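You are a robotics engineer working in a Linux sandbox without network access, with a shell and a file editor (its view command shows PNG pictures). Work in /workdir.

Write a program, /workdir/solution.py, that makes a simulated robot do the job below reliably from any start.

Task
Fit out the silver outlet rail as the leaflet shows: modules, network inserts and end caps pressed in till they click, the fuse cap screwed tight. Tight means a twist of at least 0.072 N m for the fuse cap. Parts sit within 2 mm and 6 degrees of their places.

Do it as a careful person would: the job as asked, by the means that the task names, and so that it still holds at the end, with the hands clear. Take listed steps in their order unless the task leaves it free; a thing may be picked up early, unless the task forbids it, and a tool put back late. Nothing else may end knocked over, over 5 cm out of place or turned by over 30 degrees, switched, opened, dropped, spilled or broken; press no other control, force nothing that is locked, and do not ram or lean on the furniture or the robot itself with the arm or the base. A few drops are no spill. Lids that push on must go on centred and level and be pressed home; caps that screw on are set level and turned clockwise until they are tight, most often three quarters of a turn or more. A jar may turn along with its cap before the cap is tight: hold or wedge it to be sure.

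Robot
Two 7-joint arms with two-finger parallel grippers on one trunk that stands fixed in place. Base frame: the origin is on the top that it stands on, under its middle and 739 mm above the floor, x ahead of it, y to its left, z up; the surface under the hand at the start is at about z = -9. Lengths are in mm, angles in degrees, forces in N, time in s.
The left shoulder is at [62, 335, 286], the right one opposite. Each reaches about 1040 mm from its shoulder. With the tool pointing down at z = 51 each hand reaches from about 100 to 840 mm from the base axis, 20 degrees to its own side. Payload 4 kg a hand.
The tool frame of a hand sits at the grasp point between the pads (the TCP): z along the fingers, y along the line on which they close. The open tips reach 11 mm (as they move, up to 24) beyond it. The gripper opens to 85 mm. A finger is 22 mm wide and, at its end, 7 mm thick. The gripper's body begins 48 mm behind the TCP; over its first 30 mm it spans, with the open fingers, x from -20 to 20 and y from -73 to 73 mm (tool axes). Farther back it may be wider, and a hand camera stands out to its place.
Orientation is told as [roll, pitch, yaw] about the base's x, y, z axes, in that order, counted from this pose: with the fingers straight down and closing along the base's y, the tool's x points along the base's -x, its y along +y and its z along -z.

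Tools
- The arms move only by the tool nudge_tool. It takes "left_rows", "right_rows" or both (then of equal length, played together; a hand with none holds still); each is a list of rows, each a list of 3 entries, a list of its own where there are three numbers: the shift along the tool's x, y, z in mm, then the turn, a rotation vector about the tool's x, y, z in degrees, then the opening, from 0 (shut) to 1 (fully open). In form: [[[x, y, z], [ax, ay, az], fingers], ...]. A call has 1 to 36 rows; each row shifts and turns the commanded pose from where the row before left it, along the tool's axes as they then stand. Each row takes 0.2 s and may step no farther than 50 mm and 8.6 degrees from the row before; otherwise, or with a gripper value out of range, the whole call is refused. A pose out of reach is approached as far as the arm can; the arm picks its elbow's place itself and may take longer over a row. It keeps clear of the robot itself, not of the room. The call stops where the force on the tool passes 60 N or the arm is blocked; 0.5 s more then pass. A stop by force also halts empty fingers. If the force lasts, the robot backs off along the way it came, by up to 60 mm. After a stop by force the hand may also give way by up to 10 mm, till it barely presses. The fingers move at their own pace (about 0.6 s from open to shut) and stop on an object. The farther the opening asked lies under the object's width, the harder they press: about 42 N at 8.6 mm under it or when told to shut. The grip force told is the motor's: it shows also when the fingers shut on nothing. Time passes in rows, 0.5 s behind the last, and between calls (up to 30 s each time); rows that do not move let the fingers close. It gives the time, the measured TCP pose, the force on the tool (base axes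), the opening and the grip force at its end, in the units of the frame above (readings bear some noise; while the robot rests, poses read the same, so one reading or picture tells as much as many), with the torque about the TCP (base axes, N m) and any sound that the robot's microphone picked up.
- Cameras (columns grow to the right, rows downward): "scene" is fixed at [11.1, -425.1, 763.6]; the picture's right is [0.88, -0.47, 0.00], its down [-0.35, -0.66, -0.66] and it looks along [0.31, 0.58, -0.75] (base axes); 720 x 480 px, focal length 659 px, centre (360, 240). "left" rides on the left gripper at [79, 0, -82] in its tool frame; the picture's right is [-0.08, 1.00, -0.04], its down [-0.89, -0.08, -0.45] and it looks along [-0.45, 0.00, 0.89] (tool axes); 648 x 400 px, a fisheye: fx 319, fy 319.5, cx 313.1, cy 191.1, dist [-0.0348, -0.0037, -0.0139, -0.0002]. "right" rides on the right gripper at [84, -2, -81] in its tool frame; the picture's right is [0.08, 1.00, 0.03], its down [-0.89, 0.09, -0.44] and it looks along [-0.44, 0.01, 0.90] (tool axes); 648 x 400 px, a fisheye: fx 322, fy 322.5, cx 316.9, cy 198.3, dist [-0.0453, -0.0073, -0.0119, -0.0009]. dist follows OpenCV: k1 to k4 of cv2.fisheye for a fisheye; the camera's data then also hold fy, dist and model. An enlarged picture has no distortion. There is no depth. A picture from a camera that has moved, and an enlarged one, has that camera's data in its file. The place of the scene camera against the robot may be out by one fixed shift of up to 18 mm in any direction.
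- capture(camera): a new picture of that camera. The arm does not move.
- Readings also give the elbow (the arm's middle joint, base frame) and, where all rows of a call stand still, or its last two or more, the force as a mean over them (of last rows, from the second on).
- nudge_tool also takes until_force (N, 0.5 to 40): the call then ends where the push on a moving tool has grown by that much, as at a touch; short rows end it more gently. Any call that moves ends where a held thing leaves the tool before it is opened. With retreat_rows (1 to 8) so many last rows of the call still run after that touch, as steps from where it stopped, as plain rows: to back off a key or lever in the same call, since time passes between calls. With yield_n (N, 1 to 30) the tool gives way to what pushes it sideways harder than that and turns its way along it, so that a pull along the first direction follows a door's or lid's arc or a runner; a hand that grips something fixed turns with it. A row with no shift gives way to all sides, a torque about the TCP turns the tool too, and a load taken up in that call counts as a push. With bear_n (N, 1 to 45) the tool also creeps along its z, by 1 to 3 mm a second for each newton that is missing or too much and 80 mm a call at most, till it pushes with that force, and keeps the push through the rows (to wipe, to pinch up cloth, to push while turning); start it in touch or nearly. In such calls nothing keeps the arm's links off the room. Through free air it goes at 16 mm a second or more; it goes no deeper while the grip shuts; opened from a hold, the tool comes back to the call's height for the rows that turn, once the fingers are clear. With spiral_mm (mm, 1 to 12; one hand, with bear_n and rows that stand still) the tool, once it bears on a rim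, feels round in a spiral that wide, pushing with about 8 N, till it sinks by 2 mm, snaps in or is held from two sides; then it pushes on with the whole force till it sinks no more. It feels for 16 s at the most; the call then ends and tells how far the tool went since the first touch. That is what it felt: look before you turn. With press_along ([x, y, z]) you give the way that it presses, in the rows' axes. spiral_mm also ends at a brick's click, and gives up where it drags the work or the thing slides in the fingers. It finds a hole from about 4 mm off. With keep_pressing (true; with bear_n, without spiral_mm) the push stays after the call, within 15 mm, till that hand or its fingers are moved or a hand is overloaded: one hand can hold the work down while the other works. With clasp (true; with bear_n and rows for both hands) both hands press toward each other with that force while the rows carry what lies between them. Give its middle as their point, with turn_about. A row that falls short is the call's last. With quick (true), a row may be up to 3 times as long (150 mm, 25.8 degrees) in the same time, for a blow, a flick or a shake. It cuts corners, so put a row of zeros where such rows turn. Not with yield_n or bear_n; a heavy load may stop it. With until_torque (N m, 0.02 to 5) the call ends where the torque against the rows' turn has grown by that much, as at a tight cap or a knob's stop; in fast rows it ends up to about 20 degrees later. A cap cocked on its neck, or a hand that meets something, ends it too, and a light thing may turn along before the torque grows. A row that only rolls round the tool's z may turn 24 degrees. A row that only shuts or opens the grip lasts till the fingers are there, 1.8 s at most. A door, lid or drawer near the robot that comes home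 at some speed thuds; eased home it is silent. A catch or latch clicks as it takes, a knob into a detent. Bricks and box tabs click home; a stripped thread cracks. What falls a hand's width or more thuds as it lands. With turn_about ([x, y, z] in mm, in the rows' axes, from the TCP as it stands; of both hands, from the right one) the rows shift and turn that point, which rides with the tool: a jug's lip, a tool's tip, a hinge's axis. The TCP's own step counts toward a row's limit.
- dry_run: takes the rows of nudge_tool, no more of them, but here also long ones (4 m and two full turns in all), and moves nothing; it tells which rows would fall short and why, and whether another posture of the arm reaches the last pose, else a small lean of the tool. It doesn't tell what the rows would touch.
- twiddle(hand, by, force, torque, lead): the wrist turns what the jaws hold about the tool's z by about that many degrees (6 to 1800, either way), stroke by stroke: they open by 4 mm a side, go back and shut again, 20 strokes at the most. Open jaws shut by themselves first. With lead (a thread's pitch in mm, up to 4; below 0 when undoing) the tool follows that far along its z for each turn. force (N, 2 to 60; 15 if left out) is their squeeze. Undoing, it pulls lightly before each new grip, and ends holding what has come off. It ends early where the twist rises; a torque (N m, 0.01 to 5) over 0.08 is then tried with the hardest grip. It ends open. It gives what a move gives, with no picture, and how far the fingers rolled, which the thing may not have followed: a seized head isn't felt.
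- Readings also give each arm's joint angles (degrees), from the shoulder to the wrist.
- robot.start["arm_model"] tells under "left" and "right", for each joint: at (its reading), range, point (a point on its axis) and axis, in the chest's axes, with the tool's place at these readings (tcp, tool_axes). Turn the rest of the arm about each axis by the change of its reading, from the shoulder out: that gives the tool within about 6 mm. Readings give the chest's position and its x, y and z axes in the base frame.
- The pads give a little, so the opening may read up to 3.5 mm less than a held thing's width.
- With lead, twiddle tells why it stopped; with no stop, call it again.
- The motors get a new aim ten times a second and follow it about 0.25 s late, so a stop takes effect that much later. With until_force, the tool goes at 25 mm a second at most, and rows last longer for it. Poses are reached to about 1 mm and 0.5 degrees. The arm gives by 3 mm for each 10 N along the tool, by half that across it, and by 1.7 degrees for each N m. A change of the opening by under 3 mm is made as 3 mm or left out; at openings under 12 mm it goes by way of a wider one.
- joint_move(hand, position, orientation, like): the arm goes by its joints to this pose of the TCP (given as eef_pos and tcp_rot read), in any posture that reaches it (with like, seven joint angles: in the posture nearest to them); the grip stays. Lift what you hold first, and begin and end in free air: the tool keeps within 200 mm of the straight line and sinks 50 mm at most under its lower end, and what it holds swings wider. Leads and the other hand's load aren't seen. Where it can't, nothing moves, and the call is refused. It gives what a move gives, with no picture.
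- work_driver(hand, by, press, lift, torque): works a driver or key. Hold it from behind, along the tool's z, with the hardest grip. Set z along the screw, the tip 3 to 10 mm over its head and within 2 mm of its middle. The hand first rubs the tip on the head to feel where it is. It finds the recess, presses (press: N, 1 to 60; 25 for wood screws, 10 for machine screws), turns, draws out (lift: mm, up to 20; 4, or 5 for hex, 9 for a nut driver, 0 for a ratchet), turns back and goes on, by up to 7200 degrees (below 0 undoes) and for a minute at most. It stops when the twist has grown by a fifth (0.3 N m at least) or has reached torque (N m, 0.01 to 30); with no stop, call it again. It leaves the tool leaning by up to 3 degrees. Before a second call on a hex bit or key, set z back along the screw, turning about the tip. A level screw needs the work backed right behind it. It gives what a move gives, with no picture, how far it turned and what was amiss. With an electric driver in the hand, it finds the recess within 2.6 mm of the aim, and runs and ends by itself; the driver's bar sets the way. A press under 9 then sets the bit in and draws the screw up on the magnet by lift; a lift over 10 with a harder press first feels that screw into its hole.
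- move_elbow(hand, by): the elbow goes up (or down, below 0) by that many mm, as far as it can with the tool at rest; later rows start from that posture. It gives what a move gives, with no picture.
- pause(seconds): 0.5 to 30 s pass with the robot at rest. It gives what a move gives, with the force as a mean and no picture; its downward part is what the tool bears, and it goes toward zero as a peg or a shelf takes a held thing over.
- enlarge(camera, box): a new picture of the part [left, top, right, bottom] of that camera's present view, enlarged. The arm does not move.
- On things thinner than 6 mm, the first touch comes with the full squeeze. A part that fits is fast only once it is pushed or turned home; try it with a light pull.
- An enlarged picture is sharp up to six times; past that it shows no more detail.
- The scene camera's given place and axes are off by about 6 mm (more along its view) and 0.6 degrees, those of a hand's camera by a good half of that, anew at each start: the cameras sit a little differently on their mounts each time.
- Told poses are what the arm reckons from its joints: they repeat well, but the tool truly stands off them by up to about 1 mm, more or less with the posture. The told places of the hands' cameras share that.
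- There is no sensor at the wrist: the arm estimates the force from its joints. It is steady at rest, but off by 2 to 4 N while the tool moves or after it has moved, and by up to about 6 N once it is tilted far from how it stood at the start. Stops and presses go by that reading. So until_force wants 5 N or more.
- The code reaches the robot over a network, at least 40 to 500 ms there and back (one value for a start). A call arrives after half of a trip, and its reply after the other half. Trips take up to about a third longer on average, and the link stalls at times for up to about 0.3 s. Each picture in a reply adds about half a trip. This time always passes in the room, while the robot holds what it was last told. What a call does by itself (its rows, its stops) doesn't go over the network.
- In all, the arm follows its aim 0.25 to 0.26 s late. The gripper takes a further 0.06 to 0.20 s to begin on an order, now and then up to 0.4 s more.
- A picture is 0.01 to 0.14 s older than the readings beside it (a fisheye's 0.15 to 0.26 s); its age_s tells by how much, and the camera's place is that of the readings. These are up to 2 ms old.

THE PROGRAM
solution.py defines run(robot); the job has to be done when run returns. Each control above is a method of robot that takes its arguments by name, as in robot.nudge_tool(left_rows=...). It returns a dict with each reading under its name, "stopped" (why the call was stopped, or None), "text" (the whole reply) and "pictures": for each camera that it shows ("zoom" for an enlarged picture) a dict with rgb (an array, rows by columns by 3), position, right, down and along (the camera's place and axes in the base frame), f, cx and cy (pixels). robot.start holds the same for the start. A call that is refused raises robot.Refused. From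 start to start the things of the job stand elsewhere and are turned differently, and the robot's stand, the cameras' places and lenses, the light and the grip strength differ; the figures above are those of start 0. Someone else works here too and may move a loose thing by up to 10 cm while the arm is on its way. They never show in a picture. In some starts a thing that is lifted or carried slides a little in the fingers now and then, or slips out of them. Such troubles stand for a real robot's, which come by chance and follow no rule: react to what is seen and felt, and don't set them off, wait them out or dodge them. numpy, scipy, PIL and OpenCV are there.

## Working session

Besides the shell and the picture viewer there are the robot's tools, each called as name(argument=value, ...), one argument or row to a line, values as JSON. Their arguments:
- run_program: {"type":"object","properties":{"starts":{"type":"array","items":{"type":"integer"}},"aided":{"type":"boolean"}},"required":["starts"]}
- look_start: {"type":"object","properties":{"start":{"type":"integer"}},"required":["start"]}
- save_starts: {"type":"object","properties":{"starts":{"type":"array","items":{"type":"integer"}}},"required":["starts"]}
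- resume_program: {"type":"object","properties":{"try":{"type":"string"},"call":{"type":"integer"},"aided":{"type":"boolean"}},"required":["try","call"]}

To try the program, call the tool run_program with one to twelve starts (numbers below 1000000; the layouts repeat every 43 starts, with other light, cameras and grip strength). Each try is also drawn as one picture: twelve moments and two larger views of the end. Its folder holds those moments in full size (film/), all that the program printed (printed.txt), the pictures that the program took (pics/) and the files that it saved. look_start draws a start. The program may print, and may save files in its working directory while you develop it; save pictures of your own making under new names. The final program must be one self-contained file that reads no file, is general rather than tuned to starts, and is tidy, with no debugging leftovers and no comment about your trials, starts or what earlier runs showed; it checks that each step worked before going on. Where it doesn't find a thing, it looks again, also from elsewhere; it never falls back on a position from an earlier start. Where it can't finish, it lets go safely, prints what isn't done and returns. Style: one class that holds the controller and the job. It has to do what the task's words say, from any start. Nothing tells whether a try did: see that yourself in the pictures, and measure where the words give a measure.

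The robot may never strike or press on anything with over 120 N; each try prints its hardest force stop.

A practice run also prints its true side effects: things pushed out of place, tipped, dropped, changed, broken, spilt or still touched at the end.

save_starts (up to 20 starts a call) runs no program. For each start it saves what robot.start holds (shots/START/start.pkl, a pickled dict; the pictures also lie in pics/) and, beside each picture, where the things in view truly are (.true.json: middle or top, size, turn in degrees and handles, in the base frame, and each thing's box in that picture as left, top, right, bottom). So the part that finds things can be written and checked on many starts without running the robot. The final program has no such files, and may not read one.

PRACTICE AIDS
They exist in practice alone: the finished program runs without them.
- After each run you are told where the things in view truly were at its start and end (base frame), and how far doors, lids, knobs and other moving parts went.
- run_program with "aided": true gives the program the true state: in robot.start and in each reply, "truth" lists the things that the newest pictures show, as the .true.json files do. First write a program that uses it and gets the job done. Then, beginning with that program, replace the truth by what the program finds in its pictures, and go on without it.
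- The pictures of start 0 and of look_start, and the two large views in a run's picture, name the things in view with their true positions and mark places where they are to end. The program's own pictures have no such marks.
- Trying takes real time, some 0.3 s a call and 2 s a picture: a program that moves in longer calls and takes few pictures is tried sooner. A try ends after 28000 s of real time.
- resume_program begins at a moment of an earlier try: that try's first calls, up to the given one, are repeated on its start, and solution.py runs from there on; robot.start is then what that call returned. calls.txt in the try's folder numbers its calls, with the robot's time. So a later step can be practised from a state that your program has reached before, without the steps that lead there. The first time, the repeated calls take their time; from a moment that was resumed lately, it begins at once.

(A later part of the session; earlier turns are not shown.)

```bash
cd /workdir && cat src/d_arm.py src/e_room.py src/m_controller.py
```

```text
# ---------------------------------------------------------------------------------------------
# The arms. Joint angles come as rows of seven, many postures at a time.
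# ---------------------------------------------------------------------------------------------

MIRROR = {'left': np.array([1, 1, 1]), 'right': np.array([1, -1, 1])}
OTHER = {'left': 'right', 'right': 'left'}
SENSES = {'left': np.array([-1, 1, 1, 1, 1, 1, 1]), 'right': np.array([1, 1, -1, 1, -1, 1, -1])}
JOINT_RANGE = np.array([175, 126, 175, 145, 175, 117, 175])
JOINT_COST = np.array([1, 1, 1, 1, 0.6, 0.6, 0.2])
JOINT_RESERVE = np.array([7, 7, 7, 3, 7, 5, 7])
JOINT_STRIDE = np.array([35, 35, 35, 35, 35, 35, 45])
SHOULDER = np.array([60.0, 330.0, 285.8])
UPPER_ARM, FOREARM, HAND, ELBOW_RADIUS = 420.8, 314.3, 309.5, 68.0
LINKS = [(Z, [0, 5.4, 0]), (Y, [0, 6.4, UPPER_ARM / 2]), (Z, [0, -6.4, UPPER_ARM / 2]), (Y, [0, -6.4, FOREARM]),
         (Z, [0, 0, 0]), (Y, [0, 0, 0]), (Z, [0, 0, HAND])]
HALF_TURN = np.diag([-1.0, -1.0, 1.0])
WIDEST = 85.0
GIVE = np.array([0.15, 0.15, 0.3])
FORESIGHT = np.array([15, 0, 4, 4, 4, 0])
AHEAD = box([60, -1000, -100], [1000, 1000, 520])


def tip_reach(opening):
    """How far the fingertips stand out beyond the TCP."""
    return np.sqrt(57.5 ** 2 - (opening / 2 - 5.7) ** 2) - 33


def gripper_boxes(opening):
    """A hand in its tool frame: the two pads, the fingers behind them, the body and the camera."""
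    tip, half = tip_reach(opening), opening / 2
    fingers = [(11, half, half + 7.5, tip, tip - 38), (14, half - 2, half + 24, tip - 33, tip - 48),
               (20, half - 12, half + 33, tip - 44, -92)]
    return [box([-x, side * inner, front], [x, side * outer, back])
            for x, inner, outer, front, back in fingers for side in (-1, 1)] + [
        box([-30, -38, -62], [30, 38, -100]), box([-38, -38, -100], [38, 38, -300]),
        box([-56, -15, -85], [-32, 15, -123]), box([60, -24, -76], [105, 24, -122]),
        box([38, -47, -143], [82, 47, -167])]


def spins(axis, angles):
    cross, angles = np.cross(np.eye(3), axis), np.radians(angles)[:, None, None]
    return np.eye(3) + np.sin(angles) * cross + (1 - np.cos(angles)) * (cross @ cross)


def arm_chain(hand, joints):
    """For each posture, the joints' places and axes and the tool's pose."""
    place, axes = np.tile(SHOULDER * MIRROR[hand], (len(joints), 1)), np.eye(3)
    pivots, hinges = [], []
    for (axis, link), angles in zip(LINKS, (joints * SENSES[hand]).T):
        axes = axes @ spins(axis, angles)
        pivots.append(place)
        hinges.append(axes @ axis)
        place = place + axes @ (link * MIRROR[hand])
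    tools = np.tile(np.eye(4), (len(joints), 1, 1))
    tools[:, :3, :3], tools[:, :3, 3] = axes @ HALF_TURN, place
    return np.stack(pivots, 1), np.stack(hinges, 1) * SENSES[hand][:, None], tools


def follow(hand, joints, pose):
    """The postures that reach a nearby pose with the least joint motion, and which of them do."""
    for _ in range(3):
        pivots, hinges, tools = arm_chain(hand, joints)
        miss = np.hstack([(pose - tools)[:, :3, 3] / 300,
                          Rotation.from_matrix(pose[:3, :3] @ tools[:, :3, :3].swapaxes(1, 2)).as_rotvec()])
        rates = np.concatenate([np.cross(hinges, tools[:, None, :3, 3] - pivots) / 300, hinges], 2)
        step = rates @ np.linalg.solve(rates.swapaxes(1, 2) @ rates + 1e-4 * np.eye(6), miss[..., None])
        joints = joints + np.degrees(step[..., 0]).clip(-25, 25)
    return joints, np.abs(miss).max(1) < 0.005


def postures_for(hand, pose):
    """Postures that about reach a pose, with the elbow all around its circle."""
    wrist = pose[:3, 3] - HAND * pose[:3, 2] - SHOULDER * MIRROR[hand]
    span = np.linalg.norm(wrist)
    if not 245 < span < 715:
        return np.zeros((0, 7))
    bend = np.degrees(np.arccos((span ** 2 - UPPER_ARM ** 2 - FOREARM ** 2) / (2 * UPPER_ARM * FOREARM)))
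    rise = np.degrees(np.arccos((span ** 2 + UPPER_ARM ** 2 - FOREARM ** 2) / (2 * UPPER_ARM * span)))
    aim = turn(Z * np.degrees(np.arctan2(wrist[1], wrist[0]))) @ turn(Y * angle_between(Z, wrist))
    upper = aim @ spins(Z, np.arange(-105, 106, 10)) @ turn(Y * -rise)
    rest = (upper @ turn(Y * bend)).swapaxes(1, 2) @ pose[:3, :3] @ HALF_TURN

    def both_ways(matrices):
        angles = Rotation.from_matrix(matrices).as_euler('ZYZ', degrees=True)
        return angles, (angles * [1, -1, 1] + [360, 180, 360]) % 360 - 180

    return np.vstack([np.column_stack([shoulder, np.full(len(upper), bend), hand_end])
                      for shoulder in both_ways(upper) for hand_end in both_ways(rest)]) * SENSES[hand]


def leeway(hand, joints, obstacles, carried, fence=AHEAD):
    """For each posture, what there is to spare: around the arm, around the hand, in the joints, in the
    arm's stretch, in the tool's lean and inside the box that the tool is to stay in.

    carried is the boxes that ride with the tool. The figures are scaled to be about as worrying
    as so many mm at the elbow.
    """
    pivots, hinges, tools = arm_chain(hand, joints)
    shoulder, elbow, wrist, tip = pivots[:, 1], pivots[:, 3], pivots[:, 4], tools[:, :3, 3]
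    balls = [(elbow, ELBOW_RADIUS), (elbow - 35 * MIRROR[hand][1] * hinges[:, 3], ELBOW_RADIUS), (wrist, 72)]
    balls += [(shoulder + (elbow - shoulder) * share, 68) for share in (0.4, 0.55, 0.7, 0.85)]
    balls += [(elbow + (wrist - elbow) * share, 64) for share in (0.2, 0.35, 0.5, 0.65, 0.8)]
    balls += [(wrist + (tip - wrist) * share, 62 - 40 * share) for share in (0.2, 0.4, 0.6)]
    corners = np.vstack([apply(middle, CORNERS * half) for middle, half in carried])
    corners = corners @ tools[:, :3, :3].swapaxes(1, 2) + tip[:, None]
    centres, radii = zip(*balls)
    return np.column_stack([(distance_to(obstacles, np.stack(centres, 1)) - radii).min(1),
                            8 * (distance_to(obstacles, corners).min(1) + 3),
                            3 * (JOINT_RANGE - JOINT_RESERVE - np.abs(joints)).min(1), 3 * (joints[:, 3] - 25),
                            300 * (-tools[:, 2, 2] - 0.4), -3 * distance_to([fence], tip)])


def elbow_range(hand, joints, obstacles):
    """A test of which postures an arm can get to from this one, since the shelf may pen its elbow in."""
    cells = np.mgrid[-180:181:3, -180:181:3].reshape(2, -1).T
    elbows = arm_chain(hand, np.pad(cells, [(0, 0), (0, 5)]))[0][:, 3]
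    free = distance_to(obstacles, elbows) > ELBOW_RADIUS + 14
    free &= (np.abs(cells) < (JOINT_RANGE - JOINT_RESERVE)[:2]).all(1)
    labels = cv2.connectedComponents(np.uint8(free).reshape(121, 121), connectivity=4)[1]
    pen = labels == labels.flat[np.argmin(np.linalg.norm(cells - joints[:2], axis=1) + 1000 * ~free)]
    pen, bent_back = cv2.dilate(np.uint8(pen), np.ones((3, 3))) > 0, not pen[:, 60:].any()

    def attainable(postures):
        inside = pen[tuple(np.round(postures[:, :2] / 3 + 60).astype(int).T)]
        return inside & (postures[:, 2] * joints[2] > 0) if bent_back else inside

    return attainable


def track(hand, joints, poses, gauge):
    """Of postures about at the first pose, those that can go on through the rest, and the room that they leave."""
    starts, room = None, np.full(len(joints), 1e3)
    for pose in [poses[0]] + [step for a, b in itertools.pairwise(poses) for step in poses_between(a, b, 60, 13)]:
        if len(joints) == 0:
            return joints, room
        joints, reached = follow(hand, joints, pose)
        spare = gauge(joints)
        good = reached & (spare >= 0).all(1)
        starts, joints = (joints if starts is None else starts)[good], joints[good]
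        room = np.minimum(room, spare[:, 0])[good]
    return starts, room


def arm_boxes(hand, joints, opening):
    """The boxes that an arm fills in one posture."""
    pivots, _, tools = arm_chain(hand, joints[None])
    boxes = placed(gripper_boxes(opening), tools[0])
    for start, end, radius in ((pivots[0, 1], pivots[0, 3], 55), (pivots[0, 3], pivots[0, 4], 48)):
        boxes.append(box([-radius] * 3, [radius, radius, np.linalg.norm(end - start) + radius],
                         frame(start, align(Z, end - start))))
    return boxes


def find_way(start, goals, is_free, random, rounds):
    """Postures with free straight lines between them, from start to one of the goals, or None.

    Where no single line does, two trees of postures grow toward each other.
    """
    def open_line(a, b):
        line = np.linspace(a, b, int(np.abs(a - b).max() / 2.5) + 2)
        return is_free(line[::6]).all() and is_free(line).all()

    def branch(tree, index):
        return [] if index < 0 else branch(tree, tree.parents[index]) + [tree.nodes[index]]

    def straightened(way):
        if len(way) < 3:
            return way
        ahead = next(index for index in range(len(way) - 1, 0, -1) if index == 1 or open_line(way[0], way[index]))
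        return way[:1] + straightened(way[ahead:])

    for goal in goals:
        if open_line(start, goal):
            return [start, goal]
    trees = [Record(nodes=nodes, parents=[-1] * len(nodes)) for nodes in (start[None], goals)]
    for tree, other in [trees, trees[::-1]] * rounds:
        aims = np.vstack([random.choice(other.nodes, 10), random.uniform(-JOINT_RANGE, JOINT_RANGE, (20, 7))])
        aims[:, 3] = np.abs(aims[:, 3])
        nearest = cdist(aims * JOINT_COST, tree.nodes * JOINT_COST).argmin(1)
        lines = np.linspace(tree.nodes[nearest], tree.nodes[nearest] + 36 * unit(aims - tree.nodes[nearest]), 8)[1:]
        grown = is_free(lines.reshape(-1, 7)).reshape(7, -1).all(0)
        if grown.any():
            spans = cdist(lines[-1, grown] * JOINT_COST, other.nodes * JOINT_COST)
            ours, theirs = np.add(np.unravel_index(spans.argmin(), spans.shape), [len(tree.nodes), 0])
            tree.nodes, tree.parents = np.vstack([tree.nodes, lines[-1, grown]]), [*tree.parents, *nearest[grown]]
            if open_line(tree.nodes[ours], other.nodes[theirs]):
                way = branch(tree, ours) + branch(other, theirs)[::-1]
                return straightened(way if tree is trees[0] else way[::-1])
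    return None

def fixtures(bench):
    """The bench, its walls, its shelf and brackets, the shirt beside the board, and the robot's stand.

    The bench's frame lies on its top, under the board's middle.
    """
    spans = [([-1500, -1200, -200], [900, 400, 0]), ([-1500, -41, 705], [900, 400, 800]),
             ([690, -900, 0], [900, 900, 1200]), ([-1500, 395, 0], [900, 600, 1200]),
             ([315, -160, 0], [580, 170, 28]), ([342, -150, 0], [570, 150, 95]), ([365, -120, 0], [560, 140, 145])]
    slope = bench @ frame([0, 20, 705], turn(X * -26))
    brackets = [box([x - 35, 0, 0], [x + 35, 460, 150], slope) for x in (-520, 520)]
    stand = [box([-500, -30, 0], [25, 30, 950]), box([0, -58, 0], [98, 58, 130]), box([0, -50, 770], [120, 50, 950])]
    stand += [box((SHOULDER - [50, 50, 290]) * side, (SHOULDER + [50, 50, 15]) * side) for side in MIRROR.values()]
    return [box(low, high, bench) for low, high in spans] + brackets + stand

class Setback(Exception):
    """A step did not work out."""


class Refusal(Setback):
    """The robot would not take a command."""


class RailFitter:
    def __init__(self, robot):
        self.robot, self.state = robot, robot.start
        self.random = np.random.default_rng(0)
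        self.asked = dict.fromkeys(MIRROR, WIDEST)
        self.load = {hand: [] for hand in MIRROR}
        self.room, self.attainable, self.ceiling = [], {}, 100.0
        self.berths, self.parked = {}, set()
        self.refused = {hand: np.zeros((0, 7)) for hand in MIRROR}
        self.mounts = {camera: np.eye(4) for camera in ('scene', 'left', 'right')}
        self.brackets = {hand: inverse(self.tool(hand)) @ make_view(robot.start['pictures'][hand]).told
                         for hand in MIRROR}
        self.greys = {hand: [] for hand in MIRROR}
        self.board = self.rail = self.bare_rail = self.scale = None
        self.seats, self.parts = [], []
        self.doubted, self.shunned, self.memo = [], [], {}
        self.clicked, self.leaning = False, []

    # ----- The controller -----

    def tool(self, hand):
        axes = Rotation.from_euler('xyz', self.state[f'{hand}_tcp_rot'], degrees=True).as_matrix() @ DOWN
        return frame(self.state[f'{hand}_eef_pos'], axes)

    def joints(self, hand):
        return np.array(self.state[f'{hand}_joint angles'], float)

    def opening(self, hand):
        return self.state[f'{hand}_opening']

    def elbow_height(self, hand):
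        return self.state[f'{hand}_elbow'][2]

    def force(self, hand):
        return np.array(self.state[f'{hand}_contact_force'], float)

    def arm(self, hand):
        return arm_boxes(hand, self.joints(hand), self.opening(hand))

    def carried(self, hand):
        return gripper_boxes(self.opening(hand)) + self.load[hand]

    def hands(self):
        """The hands, the one that is at work first."""
        return sorted(MIRROR, key=lambda hand: hand in self.parked)

    def command(self, control, **arguments):
        """Calls a control and takes note of what it tells. Gives the reason why it stopped early, if it did."""
        try:
            self.state = {**self.state, **getattr(self.robot, control)(**arguments)}
        except self.robot.Refused as refusal:
            raise Refusal(f'{control} was refused: {refusal}') from refusal
        text = self.state['text']
        self.clicked |= bool(re.search('heard.*(snap|click)', text))
        before, self.leaning = self.leaning, re.findall('(left|right) (?:forearm|upper arm) leant', text)
        for hand in MIRROR:
            if hand in self.leaning and hand not in before:
                self.command('move_elbow', hand=hand, by=-40)
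                raise Setback(f'the {hand} arm touched something')
            if self.load[hand] and self.opening(hand) < self.asked[hand] + 2:
                self.load[hand] = []
                raise Setback('it slipped out of the fingers')
        return self.state['stopped']

    def play(self, hand, rows, **options):
        """Sends rows of a shift and a turn each. Tells why the robot stopped early, if it did."""
        rows = [[list(map(float, shift)), list(map(float, spin)), float(self.asked[hand] / WIDEST)]
                for shift, spin in rows]
        for first in range(0, len(rows), 36):
            if self.command('nudge_tool', **{f'{hand}_rows': rows[first:first + 36]}, **options):
                break
        return self.state['stopped']

    def steer(self, hand, poses, step=35.0, **options):
        """Moves the tool in straight lines through poses."""
        here, rows = self.tool(hand), []
        for pose in poses:
            for ahead in poses_between(here, pose, step, 8.0):
                change, here = inverse(here) @ ahead, ahead
                rows.append((change[:3, 3], turn_of(change[:3, :3])))
        return self.play(hand, rows, **options)

    def set_fingers(self, hand, opening):
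        self.asked[hand] = float(np.clip(opening, 0, WIDEST))
        self.play(hand, [np.zeros((2, 3))])

    def move(self, hand, poses, step=35.0):
        """A move that is meant to go through."""
        stopped = self.steer(hand, poses, step)
        for _ in range(4):
            if max(apart(self.tool(hand), poses[-1])) > 2.5 and (not stopped or 'left the tool' in stopped):
                stopped = self.steer(hand, poses[-1:], step)
        if max(apart(self.tool(hand), poses[-1])) > 4.5:
            raise Setback(f'the {hand} hand did not arrive: {stopped}')

    def feel(self, hand, pose, step=5.0):
        """Moves to a pose unless something is touched on the way. Tells how far short it ends."""
        self.steer(hand, [pose], step, until_force=9)
        return apart(self.tool(hand), pose)[0]

    def settle(self, hand, pose, point):
        """Makes up the last mm or so by which a point that rides with the tool is off to the side."""
        for _ in range(3):
            error = (apply(pose, point) - apply(self.tool(hand), point)) * [1, 1, 0]
            if np.linalg.norm(error) > 0.7:
                self.steer(hand, [shifted(self.tool(hand), error - 0.3 * unit(error))] * 2)

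    def sink(self, hand, height, step=2.0):
        """Goes straight down to a height unless something is touched on the way. Tells how far short it ends."""
        return self.feel(hand, shifted(self.tool(hand), Z * (height - self.tool(hand)[2, 3])), step)

    def bear(self, hand, force, shifts=np.zeros((7, 3)), **options):
        """Pushes straight down, through some rows of shifts."""
        axes = self.tool(hand)[:3, :3]
        rows = [(shift @ axes, np.zeros(3)) for shift in shifts]
        self.play(hand, rows, bear_n=force, press_along=(-axes[2]).tolist(), **options)

    def relax(self, hand):
        """Takes back the push that the arm's give has stored."""
        if np.linalg.norm(self.force(hand)) > 8:
            self.play(hand, [(self.force(hand) @ self.tool(hand)[:3, :3] * GIVE / 2, np.zeros(3))] * 2)

    def raised(self, pose, carried):
        """The pose lifted as far as needed to pass over everything on the board."""
        return shifted(pose, Z * max(0.0, self.ceiling - lowest(placed(carried, pose))))

    def withdraw(self, hand):
        here = self.tool(hand)
        rise = (self.raised(here, self.carried(hand)) - here)[2, 3]
        if rise > 1:
            self.move(hand, [shifted(here, way_up(here) * rise)], 15)

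    def route(self, start, end, carried):
        """The straight way over everything on the board, from above one pose to above another."""
        above = self.raised(start, carried)
        return [above] + [self.raised(pose, carried) for pose in poses_between(above, end, 58, 12.5)]

    def gauge(self, hand, obstacles, carried, caution, fence=AHEAD):
        """A function that tells the leeway of postures. An arm that stands too close may draw away."""
        def spare(joints):
            return leeway(hand, joints, obstacles, carried, fence) - caution * FORESIGHT

        start = self.joints(hand)[None]
        owed = np.minimum(spare(start), 0) - 3
        return lambda joints: spare(joints) - np.minimum(owed + cdist(joints[:, :6], start[:, :6], 'chebyshev') / 2, 0)

    def strain(self, hand, joints):
        """How far postures lie from the present one and from an arm's natural bends."""
        return np.abs(joints - self.joints(hand)) @ JOINT_COST / 500 + (joints[..., [1, 5]] < 0).sum(-1)

    def postures(self, hand, poses, carried):
        """The postures in which an arm can go through poses while the other is parked, the handiest first."""
        other, joints = OTHER[hand], postures_for(hand, poses[0])
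        resting = self.joints(other) if other in self.parked else self.berths[other][0]
        obstacles = self.room + arm_boxes(other, resting, WIDEST)
        joints, room = track(hand, joints[self.attainable[hand](joints)], poses, self.gauge(hand, obstacles, carried, 1))
        return joints[np.argsort(self.strain(hand, joints) - room.clip(0, 40) / 150)]

    def travel(self, hand, poses):
        """Goes through free air to above the first pose, in a posture that also suits the later ones."""
        self.park(OTHER[hand])
        self.parked.discard(hand)
        carried = self.carried(hand)
        for caution in (0.6, 0, 0, 0, 0):
            route = [self.tool(hand)] + self.route(self.tool(hand), poses[0], carried)
            spare = self.gauge(hand, self.room + self.arm(OTHER[hand]), carried, caution)
            if len(track(hand, self.joints(hand)[None], route + poses, spare)[0]):
                return self.move(hand, route[1:])
            self.swing(hand, self.postures(hand, route[-1:] + poses, carried))
        raise Setback(f'the {hand} arm does not get there')

    def swing(self, hand, goals):
        """Moves by the joints toward one of some postures, for as long as the arm keeps to the plan.

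        A hand that holds something stays low and near the straight way.
        """
        def is_free(joints):
            return (spare(joints) >= 0).all(1) & (cdist(joints[:, :6], self.refused[hand][:, :6]) > 10).all(1)

        if len(goals) == 0:
            raise Setback(f'the {hand} arm cannot reach there')
        self.withdraw(hand)
        ends = np.array([self.tool(hand)[:3, 3], arm_chain(hand, goals[:1])[2][0, :3, 3]])
        fence = box(ends.min(0) - 90, ends.max(0) + 110) if self.load[hand] else AHEAD
        floor = box([-900, -1200, -50], [1200, 1200, self.ceiling])
        spare = self.gauge(hand, self.room + self.arm(OTHER[hand]) + [floor], self.carried(hand), 0.6, fence)
        handy = goals[self.strain(hand, goals) < self.strain(hand, goals[0]) + 0.6][:6]
        way = find_way(self.joints(hand), handy, is_free, self.random, 80) or find_way(
            self.joints(hand), goals, is_free, self.random, 400)
        if not way:
            raise Setback(f'the {hand} arm finds no way')
        with contextlib.suppress(Refusal):
            for a, b in itertools.pairwise(way):
                for joints in np.linspace(a, b, int(np.abs((b - a) / JOINT_STRIDE).max()) + 2)[1:]:
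                    self.assume(hand, joints)
                    if np.abs(self.joints(hand) - joints)[:4].max() > 12 and abs(joints[1]) > 15:
                        return

    def assume(self, hand, joints, halvings=2):
        """Goes to a posture, by halves if the whole way is refused."""
        pose = arm_chain(hand, joints[None])[2][0]
        angles = Rotation.from_matrix(pose[:3, :3] @ DOWN).as_euler('xyz', degrees=True)
        try:
            stopped = self.command('joint_move', hand=hand, position=pose[:3, 3].tolist(),
                                   orientation=angles.tolist(), like=joints.tolist())
        except Refusal:
            if not halvings:
                beyond = self.joints(hand) + 12 * unit((joints - self.joints(hand)) * (np.arange(7) < 6))
                self.refused[hand] = np.vstack([self.refused[hand], beyond])
                raise
            for stage in ((self.joints(hand) + joints) / 2, joints):
                self.assume(hand, stage, halvings - 1)
        else:
            if stopped:
                raise Setback(f'the {hand} arm was stopped: {stopped}')

    def go_to_any(self, hand, poses):
        """Goes to the first of some poses that the arm can get to."""
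        reachable = (pose for pose in poses if len(self.postures(hand, [pose], self.carried(hand))))
        for pose in itertools.islice(reachable, 4):
            with contextlib.suppress(Setback):
                return self.travel(hand, [pose])
        raise Setback(f'the {hand} arm cannot get there')

    def find_berths(self, hand):
        """Postures in which an arm is off the board and out of the other's way, the best first."""
        def spare(obstacles):
            return np.vstack([leeway(hand, some, obstacles, gripper_boxes(WIDEST))
                              for some in np.array_split(joints, len(joints) // 400 + 1)])

        joints = self.random.uniform([-165, -80, -165, 50, 0, 30, 0], [165, 80, 165, 130, 0, 100, 0], (200000, 7))
        joints = joints[self.attainable[hand](joints)][:20000]
        tools = arm_chain(hand, joints)[2]
        joints = joints[(tools[:, 2, 2] < -0.75) & (tools[:, 2, 3] > self.ceiling + 70)]
        joints = joints[(spare(self.room) > [30, 200, 0, 0, 0, 60]).all(1)]
        if len(joints) == 0:
            return self.joints(hand)[None]
        work = [box([-300, -190, 0], [300, 200, 700], self.board), box([0, 0, 0], [500, -400, 700] * MIRROR[hand])]
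        distance = (spare(work)[:, :2] / [1, 8]).min(1)
        bends = np.abs(joints - [-20, 30, -30, 100, 0, 70, 0]) @ JOINT_COST + 400 * (joints[:, 1] < 0)
        return joints[np.argsort(bends - 3 * distance.clip(max=90))[:6]]

    def park(self, hand):
        """Takes an arm off to its side of the bench."""
        berths = self.berths[hand]
        for choice in (1, 1, 1, 6, 6, 6, 6):
            if hand not in self.parked:
                with contextlib.suppress(Setback):
                    self.swing(hand, berths[:choice])
                if np.abs(berths - self.joints(hand))[:, [1, 3, 5]].max(1).min() < 8 and min(
                        apart(pose, self.tool(hand))[0] for pose in arm_chain(hand, berths)[2]) < 30:
                    self.parked.add(hand)
        if hand not in self.parked:
            raise Setback(f'the {hand} arm does not get out of the way')
```

```bash
cd /workdir && cat src/p_handling.py src/o_planning.py src/f_holds.py
```

```text
    # ----- Handling -----

    def pick(self, part, plan):
        """Takes a part up, after a last look at it from just above."""
        hand = plan.hand
        self.set_fingers(hand, plan.opening)
        self.travel(hand, plan.poses)
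        sighting = self.resight(part, [self.photo(hand, apply(part.pose, part.shape.middle), 60)])
        if sighting.credible:
            part.pose, turned = sighting.pose, apart(part.pose, sighting.pose)[1]
            if turned > 25:
                raise Setback('it lies another way round')
        elif not any(apart(part.pose, pose)[0] < 4 for pose in self.doubted):
            part.known = False
            self.doubted.append(part.pose)
            raise Setback('it is not where it was')
        above, tool = descent(part.pose @ plan.grip)
        self.move(hand, [self.raised(above, self.carried(hand)), above])
        part.known = False
        if self.feel(hand, tool) > 2.5:
            raise Setback('something is in the way of the fingers')
        self.set_fingers(hand, plan.hold.width - 12 if plan.hold.width > 25 else 0)
        if not -5 < self.opening(hand) - plan.hold.width < 3:
            raise Setback('the fingers did not close on it')
        plan.grip = plan.grip @ frame(within(tool, self.tool(hand)[:3, 3]) * [1, 0, 1])
        self.load[hand] = placed(part.shape.boxes, inverse(plan.grip))
        self.move(hand, [shifted(tool, way_up(tool) * 10), above], 15)

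    def check_grip(self, part, plan, view):
        """Brings a plan up to date with how its part sits in the hand."""
        before, plan.grip = plan.grip, self.grip_seen(plan.hand, part, plan.grip, view)
        self.load[plan.hand] = placed(part.shape.boxes, inverse(plan.grip))
        if apart(before, plan.grip)[1] > 10 and lean_cost((plan.end @ plan.grip)[:3, :3]) == np.inf:
            raise Setback('it sits in the fingers the wrong way')

    def let_go(self, hand, width):
        """Opens the fingers just enough and draws them up and clear."""
        self.load[hand] = []
        self.relax(hand)
        self.set_fingers(hand, width + LETTING_GO)
        self.withdraw(hand)

    def set_down(self, part, plan):
        """Stands a held part on the board or the bench."""
        hand = plan.hand
        self.travel(hand, descent(plan.end @ plan.grip))
        view = self.photo(hand, apply(self.tool(hand) @ inverse(plan.grip), part.shape.middle), 45)
        self.check_grip(part, plan, view)
        self.move(hand, descent(plan.end @ plan.grip)[:1])
        if self.feel(hand, shifted(plan.end @ plan.grip, -2 * Z)) > 8:
            self.shunned.append(box([-25] * 3, [25] * 3, plan.end))
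            raise Setback('the place to set it down is taken')
        self.let_go(hand, plan.hold.width)
        part.pose, part.known = plan.end, True

    def put_away(self, part, plan):
        """Sets a held part down wherever it can be, when what was planned for it fell through."""
        def trouble(end):
            return 60 * lean_cost((end @ plan.grip)[:3, :3]) + apart(end @ plan.grip, here)[1]

        def suits(tool):
            return room_for(tool, 2 * Z[None], [plan.hold.width + LETTING_GO], things)[0] > 0 and len(
                self.postures(hand, descent(shifted(tool, 5 * Z)), gripper_boxes(plan.hold.width)))

        hand, here, things = plan.hand, self.tool(plan.hand), self.things(part) + self.room
        for spot in self.free_spots(part, here[:3, 3]):
            ends = [end for quarters in range(3) for rest in rests_at(part.shape, spot, quarters) for end in rest]
            ends = (end for end in sorted(ends, key=trouble) if trouble(end) < np.inf and suits(end @ plan.grip))
            for plan.end in itertools.islice(ends, bool(self.load[hand])):
                with contextlib.suppress(Setback):
                    self.set_down(part, plan)

    def line_up(self, part, plan):
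        """Sees how a part sits in the hand over its seat. Gives the tool's pose that has it home."""
        hand, seated = plan.hand, inverse(self.rail) @ plan.end
        for attempt in range(3):
            self.travel(hand, [shifted(plan.end @ plan.grip, Z * lift) for lift in (40, plan.seat.stand)])
            before, held = plan.end @ plan.grip, self.tool(hand) @ inverse(plan.grip)
            view = self.photo(hand, (apply(held, part.shape.middle) + apply(plan.end, Z * plan.seat.entry)) / 2, 62)
            self.check_grip(part, plan, view)
            lost = not self.refit_rail(hand, [view], [self.rail]) and attempt == 0
            if lost:
                self.find_rail(hand)
            plan.end = self.rail @ seated
            if not lost and max(apart(before, plan.end @ plan.grip)) < 5:
                break
        return plan.end @ plan.grip

    def set_in(self, part, plan):
        """Sets a held part into its seat, and presses it home if the hold allows."""
        hand, seat = plan.hand, plan.seat
        for _ in range(3):
            home = self.line_up(part, plan)
            lifts = np.arange(0, seat.entry, 0.5)
            gaps = room_for(home, np.outer(lifts, Z), [plan.hold.width - 2], self.things(part) + self.room)
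            lowest_lift = lifts[gaps > 0.4].min(initial=seat.entry)
            if lowest_lift > seat.stand + 1:
                raise Setback('it has shifted too far in the fingers')
            self.move(hand, [shifted(home, self.rail[:3, :3] @ seat.aside + Z * (self.tool(hand) - home)[2, 3])])
            mouth, self.clicked = shifted(home, Z * (seat.entry + 3)), False
            if self.sink(hand, mouth[2, 3], 5) < 2:
                self.settle(hand, mouth, inverse(plan.grip)[:3, 3])
                self.sink(hand, home[2, 3] + lowest_lift)
            if -4 <= (self.tool(hand) - home)[2, 3] - seat.entry < 3:
                self.bear(hand, 8, spiral_mm=3)
            if (self.tool(hand) - home)[2, 3] < seat.entry - 4:
                part.seat = seat
                if plan.presses and lowest_lift == 0 and not part.shape.round:
                    self.click(hand, seat)
                seat.done = self.clicked and not part.shape.round
                return self.let_go(hand, plan.hold.width)
            self.withdraw(hand)
        raise Setback('it does not go in')

    def click(self, hand, seat):
        """Presses down harder and harder until a click is heard.

        An end cap catches on the rail's holder where the rail lies against that, so it is rocked across the rail.
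        """
        rocking = [(12, 7), (45, 0), (16, 11), (45, 0)] if seat.kind == 'end cap' else []
        for force, sway in [(18, 0), (32, 0), (45, 0)] + rocking:
            steps = np.repeat([1, -1, -1, 1], 8) * sway / 8 if sway else np.zeros(7)
            if not self.clicked:
                self.bear(hand, force, np.outer(steps, self.rail[:3, 1]))
            if not self.clicked and force == 45:
                self.play(hand, [(-1.2 * self.tool(hand)[2, :3], np.zeros(3))] * 2)

    def carry(self, part, plan):
        """Takes a part where the plan says. Whatever happens, the hand ends empty and clear."""
        hand = plan.hand
        try:
            self.pick(part, plan)
            if plan.seat:
                self.set_in(part, plan)
            else:
                self.set_down(part, plan)
        except Setback:
            part.failures.append(plan)
            if self.load[hand] and not part.seat:
                part.certain = False
                self.put_away(part, plan)
            if self.load[hand] and not part.seat:
                self.sink(hand, self.board[2, 3] - 10, 5)
            if not part.known:
                part.pose = self.tool(hand) @ inverse(plan.grip)
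            if self.asked[hand] < plan.hold.width:
                self.let_go(hand, max(plan.hold.width, self.opening(hand)))
            self.withdraw(hand)
            raise

    def come_over(self, part, tools, opening, roll=0):
        """Brings a hand over the first of some tool poses that it can reach and roll on from. Gives both."""
        things = self.things(part) + self.room
        for tool in tools:
            way = descent(tool, 30) + rolling(tool, roll)
            for hand in self.hands() if room_for(tool, np.zeros((1, 3)), [opening], things)[0] > 1.5 else ():
                if len(self.postures(hand, way, gripper_boxes(opening))) > 1:
                    with contextlib.suppress(Setback):
                        self.set_fingers(hand, opening)
                        self.travel(hand, way)
                        return hand, tool
        raise Setback('no hand gets to its seat')

    def unseat(self, part):
        """Gives up the belief that a part stands properly in its seat."""
        part.pose, part.known = self.pose_of(part), False
        part.seat.presses, part.seat = 0, None
        raise Setback('it does not stand in its seat')

    def press_home(self, part):
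        """Presses a part that stands in its seat with the fingertips; a module either side of its face."""
        seat, module = part.seat, part.kind in PITCHES
        top = self.pose_of(part) @ frame(Z * (MODULE_HEIGHT * self.scale if module else 2 * part.shape.middle[2]))
        opening = 33 * self.scale * module
        tools = [top @ frame(X * aside, tool_axes(yaw, tilt))
                 @ frame([np.sign(tilt) * PAD_WIDTH / 2, 0, -tip_reach(opening)])
                 for tilt in (0, 10, -10, 20, -20, 30, -30, 40) for yaw in range(0, 360, 180 if module else 90)
                 for aside in (0, -3, 3)]
        here = self.tool(self.hands()[0])
        hand, tool = self.come_over(part, sorted(tools, key=lambda tool: 20 * angle_between(tool[:3, 2], -Z)
                                                 + round(apart(tool, here)[1])), opening)
        self.settle(hand, tool, Z * tip_reach(opening))
        self.clicked, seat.presses = False, seat.presses + 1
        self.sink(hand, tool[2, 3] - 4, 4)
        there = self.clicked or -3 < (self.tool(hand) - tool)[2, 3] < seat.entry - 2
        if there:
            self.click(hand, seat)
        height = (self.tool(hand) - tool)[2, 3]
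        seat.done = self.clicked or abs(height) < 0.75 * min(seat.presses, 3)
        self.relax(hand)
        self.withdraw(hand)
        if not seat.done and (not there or (seat.presses > 2 and not 0 < height < seat.stand)):
            self.unseat(part)

    def screw_tight(self, part):
        """Turns the fuse cap clockwise, a quarter of a turn at a time, until the twist has risen twice running.

        A brisk quarter turn swings the elbow as far as a slow roll of 220 degrees would, so it is put back each time.
        """
        width = 2 * part.shape.boxes[1][1][0]
        knob = apply(self.pose_of(part), Z * (11.7 * self.scale + 3.5 + tip_reach(width)))
        yaw = heading(-self.tool(self.hands()[0])[:3, 0])
        tools = [frame(knob, tool_axes(yaw + around)) for around in (0, 60, -60, 120, -120, 180)]
        hand, tool = self.come_over(part, tools, width + 10, 240)
        if self.feel(hand, tool) < 2:
            self.settle(hand, tool, Z * tip_reach(width))
            self.set_fingers(hand, width - 7)
        there, rises, level = -4.5 < self.opening(hand) - width < 2, 0, self.elbow_height(hand)
        self.set_fingers(hand, width + 10)
        for _ in range(30 * there):
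            self.settle(hand, tool, Z * tip_reach(width))
            self.command('twiddle', hand=hand, by=90, force=25, torque=TIGHT, lead=1)
            rises = rises + 1 if 'rose to the torque' in self.state['text'] else 0
            self.move(hand, [tool])
            if abs(level - self.elbow_height(hand)) > 12:
                self.command('move_elbow', hand=hand, by=level - self.elbow_height(hand))
            spare = self.gauge(hand, self.room + self.arm(OTHER[hand]), self.carried(hand), 0)
            if rises == 2 or len(track(hand, self.joints(hand)[None], rolling(tool, 220), spare)[0]) == 0:
                break
        part.seat.done = rises == 2
        self.withdraw(hand)
        if not there:
            self.unseat(part)
    # ----- Planning -----

    def pick_costs(self, part, start, hold):
        """For each place of a hold, what it costs to take a part that lies so, and the opening to come with."""
        key = start.tobytes(), id(hold)
        if key not in self.memo:
            tool, shifts = start @ frame(axes=hold.axes), hold.places @ start[:3, :3].T
            things, extras = self.things(part) + self.room, np.array([15, 9, 5.5])
            costs = np.array([tightness(room_for(tool, shifts, [hold.width, hold.width + extra], things)) + 8 / extra
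                              for extra in extras])
            self.memo[key] = hold.costs + costs.min(0), hold.width + extras[costs.argmin(0)]
        return self.memo[key]

    def leave_costs(self, part, end, hold, seat):
        """For each place of a hold, what it costs to leave a part so, and whether the hold can press it home."""
        tool, shifts = end @ frame(axes=hold.axes), hold.places @ end[:3, :3].T
        things, openings = self.things(part) + self.room, [hold.width - 2, hold.width + LETTING_GO]
        home = tightness(room_for(tool, shifts, openings, things))
        if not seat:
            return home, np.zeros(len(home), bool)
        firm = (hold.levers < 2.5) & (hold.areas > (0 if part.shape.round else 120)) & (tool[2, 2] < -0.98)
        home = np.where(firm, home, np.inf)
        short = 1 + tightness(room_for(tool, shifts + Z * (seat.stand - 1.5), openings, things))
        return np.minimum(home, short) + 6 * max(0.0, -tool[2, 0] - 0.55), home < short

    def reaches(self, hand, axes, point):
        """Whether an arm can come down to about a point with the tool's axes so."""
        key = hand, np.int32(np.round(axes * 20)).tobytes(), np.int32(point).tobytes()
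        if key not in self.memo:
            tool = frame(point + 10 * Z - 28 * axes[:, 2], axes)
            self.memo[key] = len(self.postures(hand, descent(tool, 55), gripper_boxes(20))) > 0
        return self.memo[key]

    def rehearse(self, part, start, plan):
        """Adds to a plan the poses that its arm has to be ready for, and the cost of the arm's trouble."""
        take, leave, bare = start @ plan.grip, plan.end @ plan.grip, gripper_boxes(plan.opening)
        coming = [self.raised(pose, bare) for pose in approach(take)[:2]] + [take]
        going = self.route(take, descent(leave)[0], bare + placed(part.shape.boxes, inverse(plan.grip))) + [leave]
        plan.poses = coming + going
        joints = self.postures(plan.hand, plan.poses, bare)
        if len(joints) > 1:
            plan.cost += self.strain(plan.hand, joints[0]) + 2 / len(joints) + len(going) / 40
            return
        plan.poses = coming
        joints, later = (self.postures(plan.hand, poses, bare) for poses in (coming, going[-2:]))
        trouble = self.strain(plan.hand, joints)[:, None] + cdist(joints * JOINT_COST, later * JOINT_COST) / 100
        plan.cost += 1 + trouble.min(initial=np.inf) + sum(1.5 / max(len(some), 1) for some in (joints, later))

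    def plan_carry(self, part, start, ends, seat, limit):
        """The best way to take a part from one pose to one of some others, if any costs less than a limit."""
        options = [(lean_cost(start[:3, :3] @ hold.axes), hold) for hold in part.holds]
        options = [(cost + lean_cost(end[:3, :3] @ hold.axes), hold, end)
                   for cost, hold in options if cost < np.inf for end in ends]
        best = None
        for cost, hold, end in sorted((option for option in options if option[0] < limit),
                                      key=lambda option: option[0] + apart(start, option[2])[1] / 400):
            if cost + 1.5 > limit or not spread_out(hold):
                continue
            taking, openings = self.pick_costs(part, start, hold)
            hands = [hand for hand in self.hands() if cost + taking.min() + 0.5 < limit and all(
                self.reaches(hand, pose[:3, :3] @ hold.axes, apply(pose, part.shape.middle)) for pose in (start, end))]
            if not hands:
                continue
            leaving, presses = self.leave_costs(part, end, hold, seat)
            index = np.argmin(taking + leaving)
            for hand in hands:
                misgivings = sum(0.7 * (hand == failed.hand) + (hold is failed.hold) for failed in part.failures)
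                plan = Record(cost=cost + taking[index] + leaving[index] + 0.4 * (hand in self.parked) + misgivings,
                              hand=hand, hold=hold, grip=frame(hold.places[index], hold.axes), opening=openings[index],
                              end=end, seat=seat, presses=presses[index])
                if plan.cost + 0.5 < limit:
                    self.rehearse(part, start, plan)
                    if plan.cost < limit:
                        best, limit = plan, plan.cost - 0.25
        return best

    def free_spots(self, part, toward):
        """Places where a part could be set down, on level ground in the open, best on the board and near a point."""
        inner, outer = ([box([-270 - rim, -130 - rim, -9], [270 + rim, 130 + rim, 9])] for rim in (-38, 45))
        grid = np.mgrid[-420:301:15, -240:181:15, 0:1].reshape(3, -1).T
        points = apply(self.board, grid[(distance_to(inner, grid) < 0) | (distance_to(outer, grid) > 0)] * self.scale)
        points[:, 2] = self.ground(points)
        openness = distance_to(self.things(part)[1:] + self.room[1:] + self.shunned, points + Z * 8)
        merit = np.minimum(openness, 100) - np.linalg.norm(points - toward, axis=1) / 6 + 4 * points[:, 2]
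        spots = []
        for index in np.argsort(-merit):
            if openness[index] > part.shape.radius + 14 and points[index, 0] > 130 and all(
                    np.linalg.norm(points[index] - spot) > 90 for spot in spots):
                spots.append(points[index])
        return spots[:6]

    def plan_gain(self, part, start, seat, spots, limit):
        """A way to take a part to its seat, or else to set it down a quarter turn nearer to upright."""
        plan = self.plan_carry(part, start, equivalents(part.shape, self.rail @ frame(seat.place)), seat, limit)
        for spot in spots if quarters_off(start) else ():
            ends = [end for rest in rests_at(part.shape, spot, quarters_off(start) - 1) for end in rest]
            plan = plan or self.plan_carry(part, start, ends, None, limit)
        return plan

    def plan_shift(self, part, seat, spots, limit):
        """A way to set a part down as it lies but in the open, where it can be got on with if it has a seat."""
        for spot in spots:
            rests = rests_at(part.shape, spot, quarters_off(part.pose))
            for ends in sorted(rests, key=lambda ends: min(apart(end, part.pose)[1] for end in ends)):
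                plan = self.plan_carry(part, part.pose, ends, None, limit)
                if plan and (not seat or self.plan_gain(part, plan.end, seat, [spot], limit - 0.5)):
                    return plan
        return None

    def next_carry(self, part, seat):
        """What to carry next, and how: the part toward its seat, the part to a better place, or a neighbour away.

        Several easy carries are better than one awkward one.
        """
        self.memo = {}
        spots = self.free_spots(part, (part.pose[:3, 3] + apply(self.rail, seat.place)) / 2)
        for limit in LIMITS + part.shifts + 0.5 * len(part.failures):
            plan = self.plan_gain(part, part.pose, seat, spots, limit)
            if plan:
                return part, plan
            plan = self.plan_shift(part, seat, spots, limit)
            if plan:
                part.shifts += 1
                return part, plan
        loose = [other for other in self.parts if other.known and not other.seat and other is not part]
        for other in sorted(loose, key=lambda other: apart(other.pose, part.pose)[0]):
            if apart(other.pose, part.pose)[0] < 100:
                away = [spot for spot in self.free_spots(other, self.board[:3, 3])
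                        if np.linalg.norm(spot - part.pose[:3, 3]) > 110]
                plan = self.plan_shift(other, None, away, LIMITS[-1])
                if plan:
                    return other, plan
        part.known = False
        raise Setback('no hand can take it')

# ---------------------------------------------------------------------------------------------
# Holds. A hold is a pair of a part's faces and the tool's axes in the part's frame.
# ---------------------------------------------------------------------------------------------

PAD_WIDTH, LEAST_GAP, LETTING_GO, TIGHT = 22.0, 1.3, 6.0, 0.1
LIMITS = np.array([6.5, 9.0, 20.0])
LEANS = (0, 10, 20, 30, 35, 40, 45, 50, 55, 60, 70, 80)


def holds_of(kind, shape):
    """The holds that a part offers. The switch is never taken by its rocker."""
    blocks = [(middle[:3, 3], half) for middle, half in shape.boxes if half[2] > 4]
    if shape.round:
        faces = [(blocks[1][0], blocks[1][1] * [0.45, 1, 1], 1)]
    else:
        faces = [(centre, half, axis) for centre, half in blocks for axis in (0, 1)]
    if kind != 'black':
        faces.append((shape.middle, np.append(blocks[0][1][:2], shape.middle[2]), 2))
    holds = []
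    for (centre, half, axis), spin, quarter, lean, sense in itertools.product(
            faces, range(0, 180, 30) if shape.round else [0], range(0, 360, 90), LEANS, (-1, 1)):
        closing = np.eye(3)[axis]
        along = turn(closing * (quarter + lean)) @ np.roll(closing, 1)
        axes = turn(Z * spin) @ np.column_stack([np.cross(sense * closing, along), sense * closing, along])
        holds.append(Record(face=frame(centre, turn(Z * spin)), extent=half * (1 - closing), width=2 * half[axis],
                            axes=axes, wider=[other for other in shape.boxes if other[1][axis] > half[axis] + 0.5],
                            places=None))
    return holds


def spread_out(hold):
    """Works out where the TCP may be in a hold, how much of the part the pads then touch, and how poor that is."""
    def lattice(margin):
        counts = (hold.extent > 0) * np.round((hold.extent + margin) / 1.5)
        return apply(hold.face, 1.5 * np.mgrid[tuple(slice(-count, count + 1) for count in counts)].reshape(3, -1).T)

    if hold.places is None:
        aside, _, along = hold.axes.T
        face, tips = lattice(-0.75), lattice(5)
        tips = tips[(np.abs((tips - hold.face[:3, 3]) @ aside) < 16) & (tips @ along < (face @ along).min() + 30)]
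        touching = np.abs(face @ aside - (tips @ aside)[:, None]) < PAD_WIDTH / 2
        touching = touching * np.clip(((tips @ along)[:, None] - face @ along) / 1.5 + 0.5, 0, 1)
        areas, places = touching.sum(1) * 1.5 ** 2, tips - along * tip_reach(hold.width)
        good = areas > 50
        if hold.wider:
            good &= least_gaps(placed(gripper_boxes(hold.width), frame(axes=hold.axes)), hold.wider, places) > 2
        hold.places, hold.areas = places[good], areas[good]
        hold.levers = np.linalg.norm((touching[good] @ face[:, :2]), axis=1) / touching[good].sum(1)
        hold.costs = 150 / hold.areas + 0.08 * hold.levers + 0.02 * np.abs((tips[good] - hold.face[:3, 3]) @ aside)
    return len(hold.places) > 0


def lean_cost(axes):
    """How awkward it is to work with the tool's axes so; a camera that hangs low sees poorly."""
    lean = angle_between(axes[:, 2], -Z)
    return np.inf if lean > 63 or abs(axes[2, 1]) > 0.4 else lean / 90 + (lean / 70) ** 3 + max(0.0, -axes[2, 0]) / 3


def way_up(tool):
    """The upward direction in which open fingers pass a part's sides."""
    return unit(Z - tool[2, 1] * tool[:3, 1])


def descent(tool, height=40.0):
    return [shifted(tool, way_up(tool) * height), tool]


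def rolling(tool, angle):
    return [tool @ yawed(angle * share) for share in (0, 0.5, 1)]


def approach(tool):
    """The poses by which a hand comes down to a part. From the first, its camera sees past the fingers."""
    above, tool = descent(tool)
    return [shifted(above, -70 * max(0.0, tool[2, 0]) * unit(tool[:3, 2] * [1, 1, 0])), above, tool]


def room_for(tool, shifts, openings, things):
    """For each shift of a tool's pose, the hand's least gap from things as it comes down to there."""
    hand = [(middle, half + (2.5 if index > 1 else 0)) for opening in openings
            for index, (middle, half) in enumerate(gripper_boxes(opening))]
    return np.min([least_gaps(placed(hand, tool), things, shifts + way_up(tool) * lift) for lift in (0, 12)], 0)


def tightness(gaps):
    return np.where(gaps < LEAST_GAP, np.inf, 2 / np.clip(gaps, LEAST_GAP, 4) - 0.5)
```

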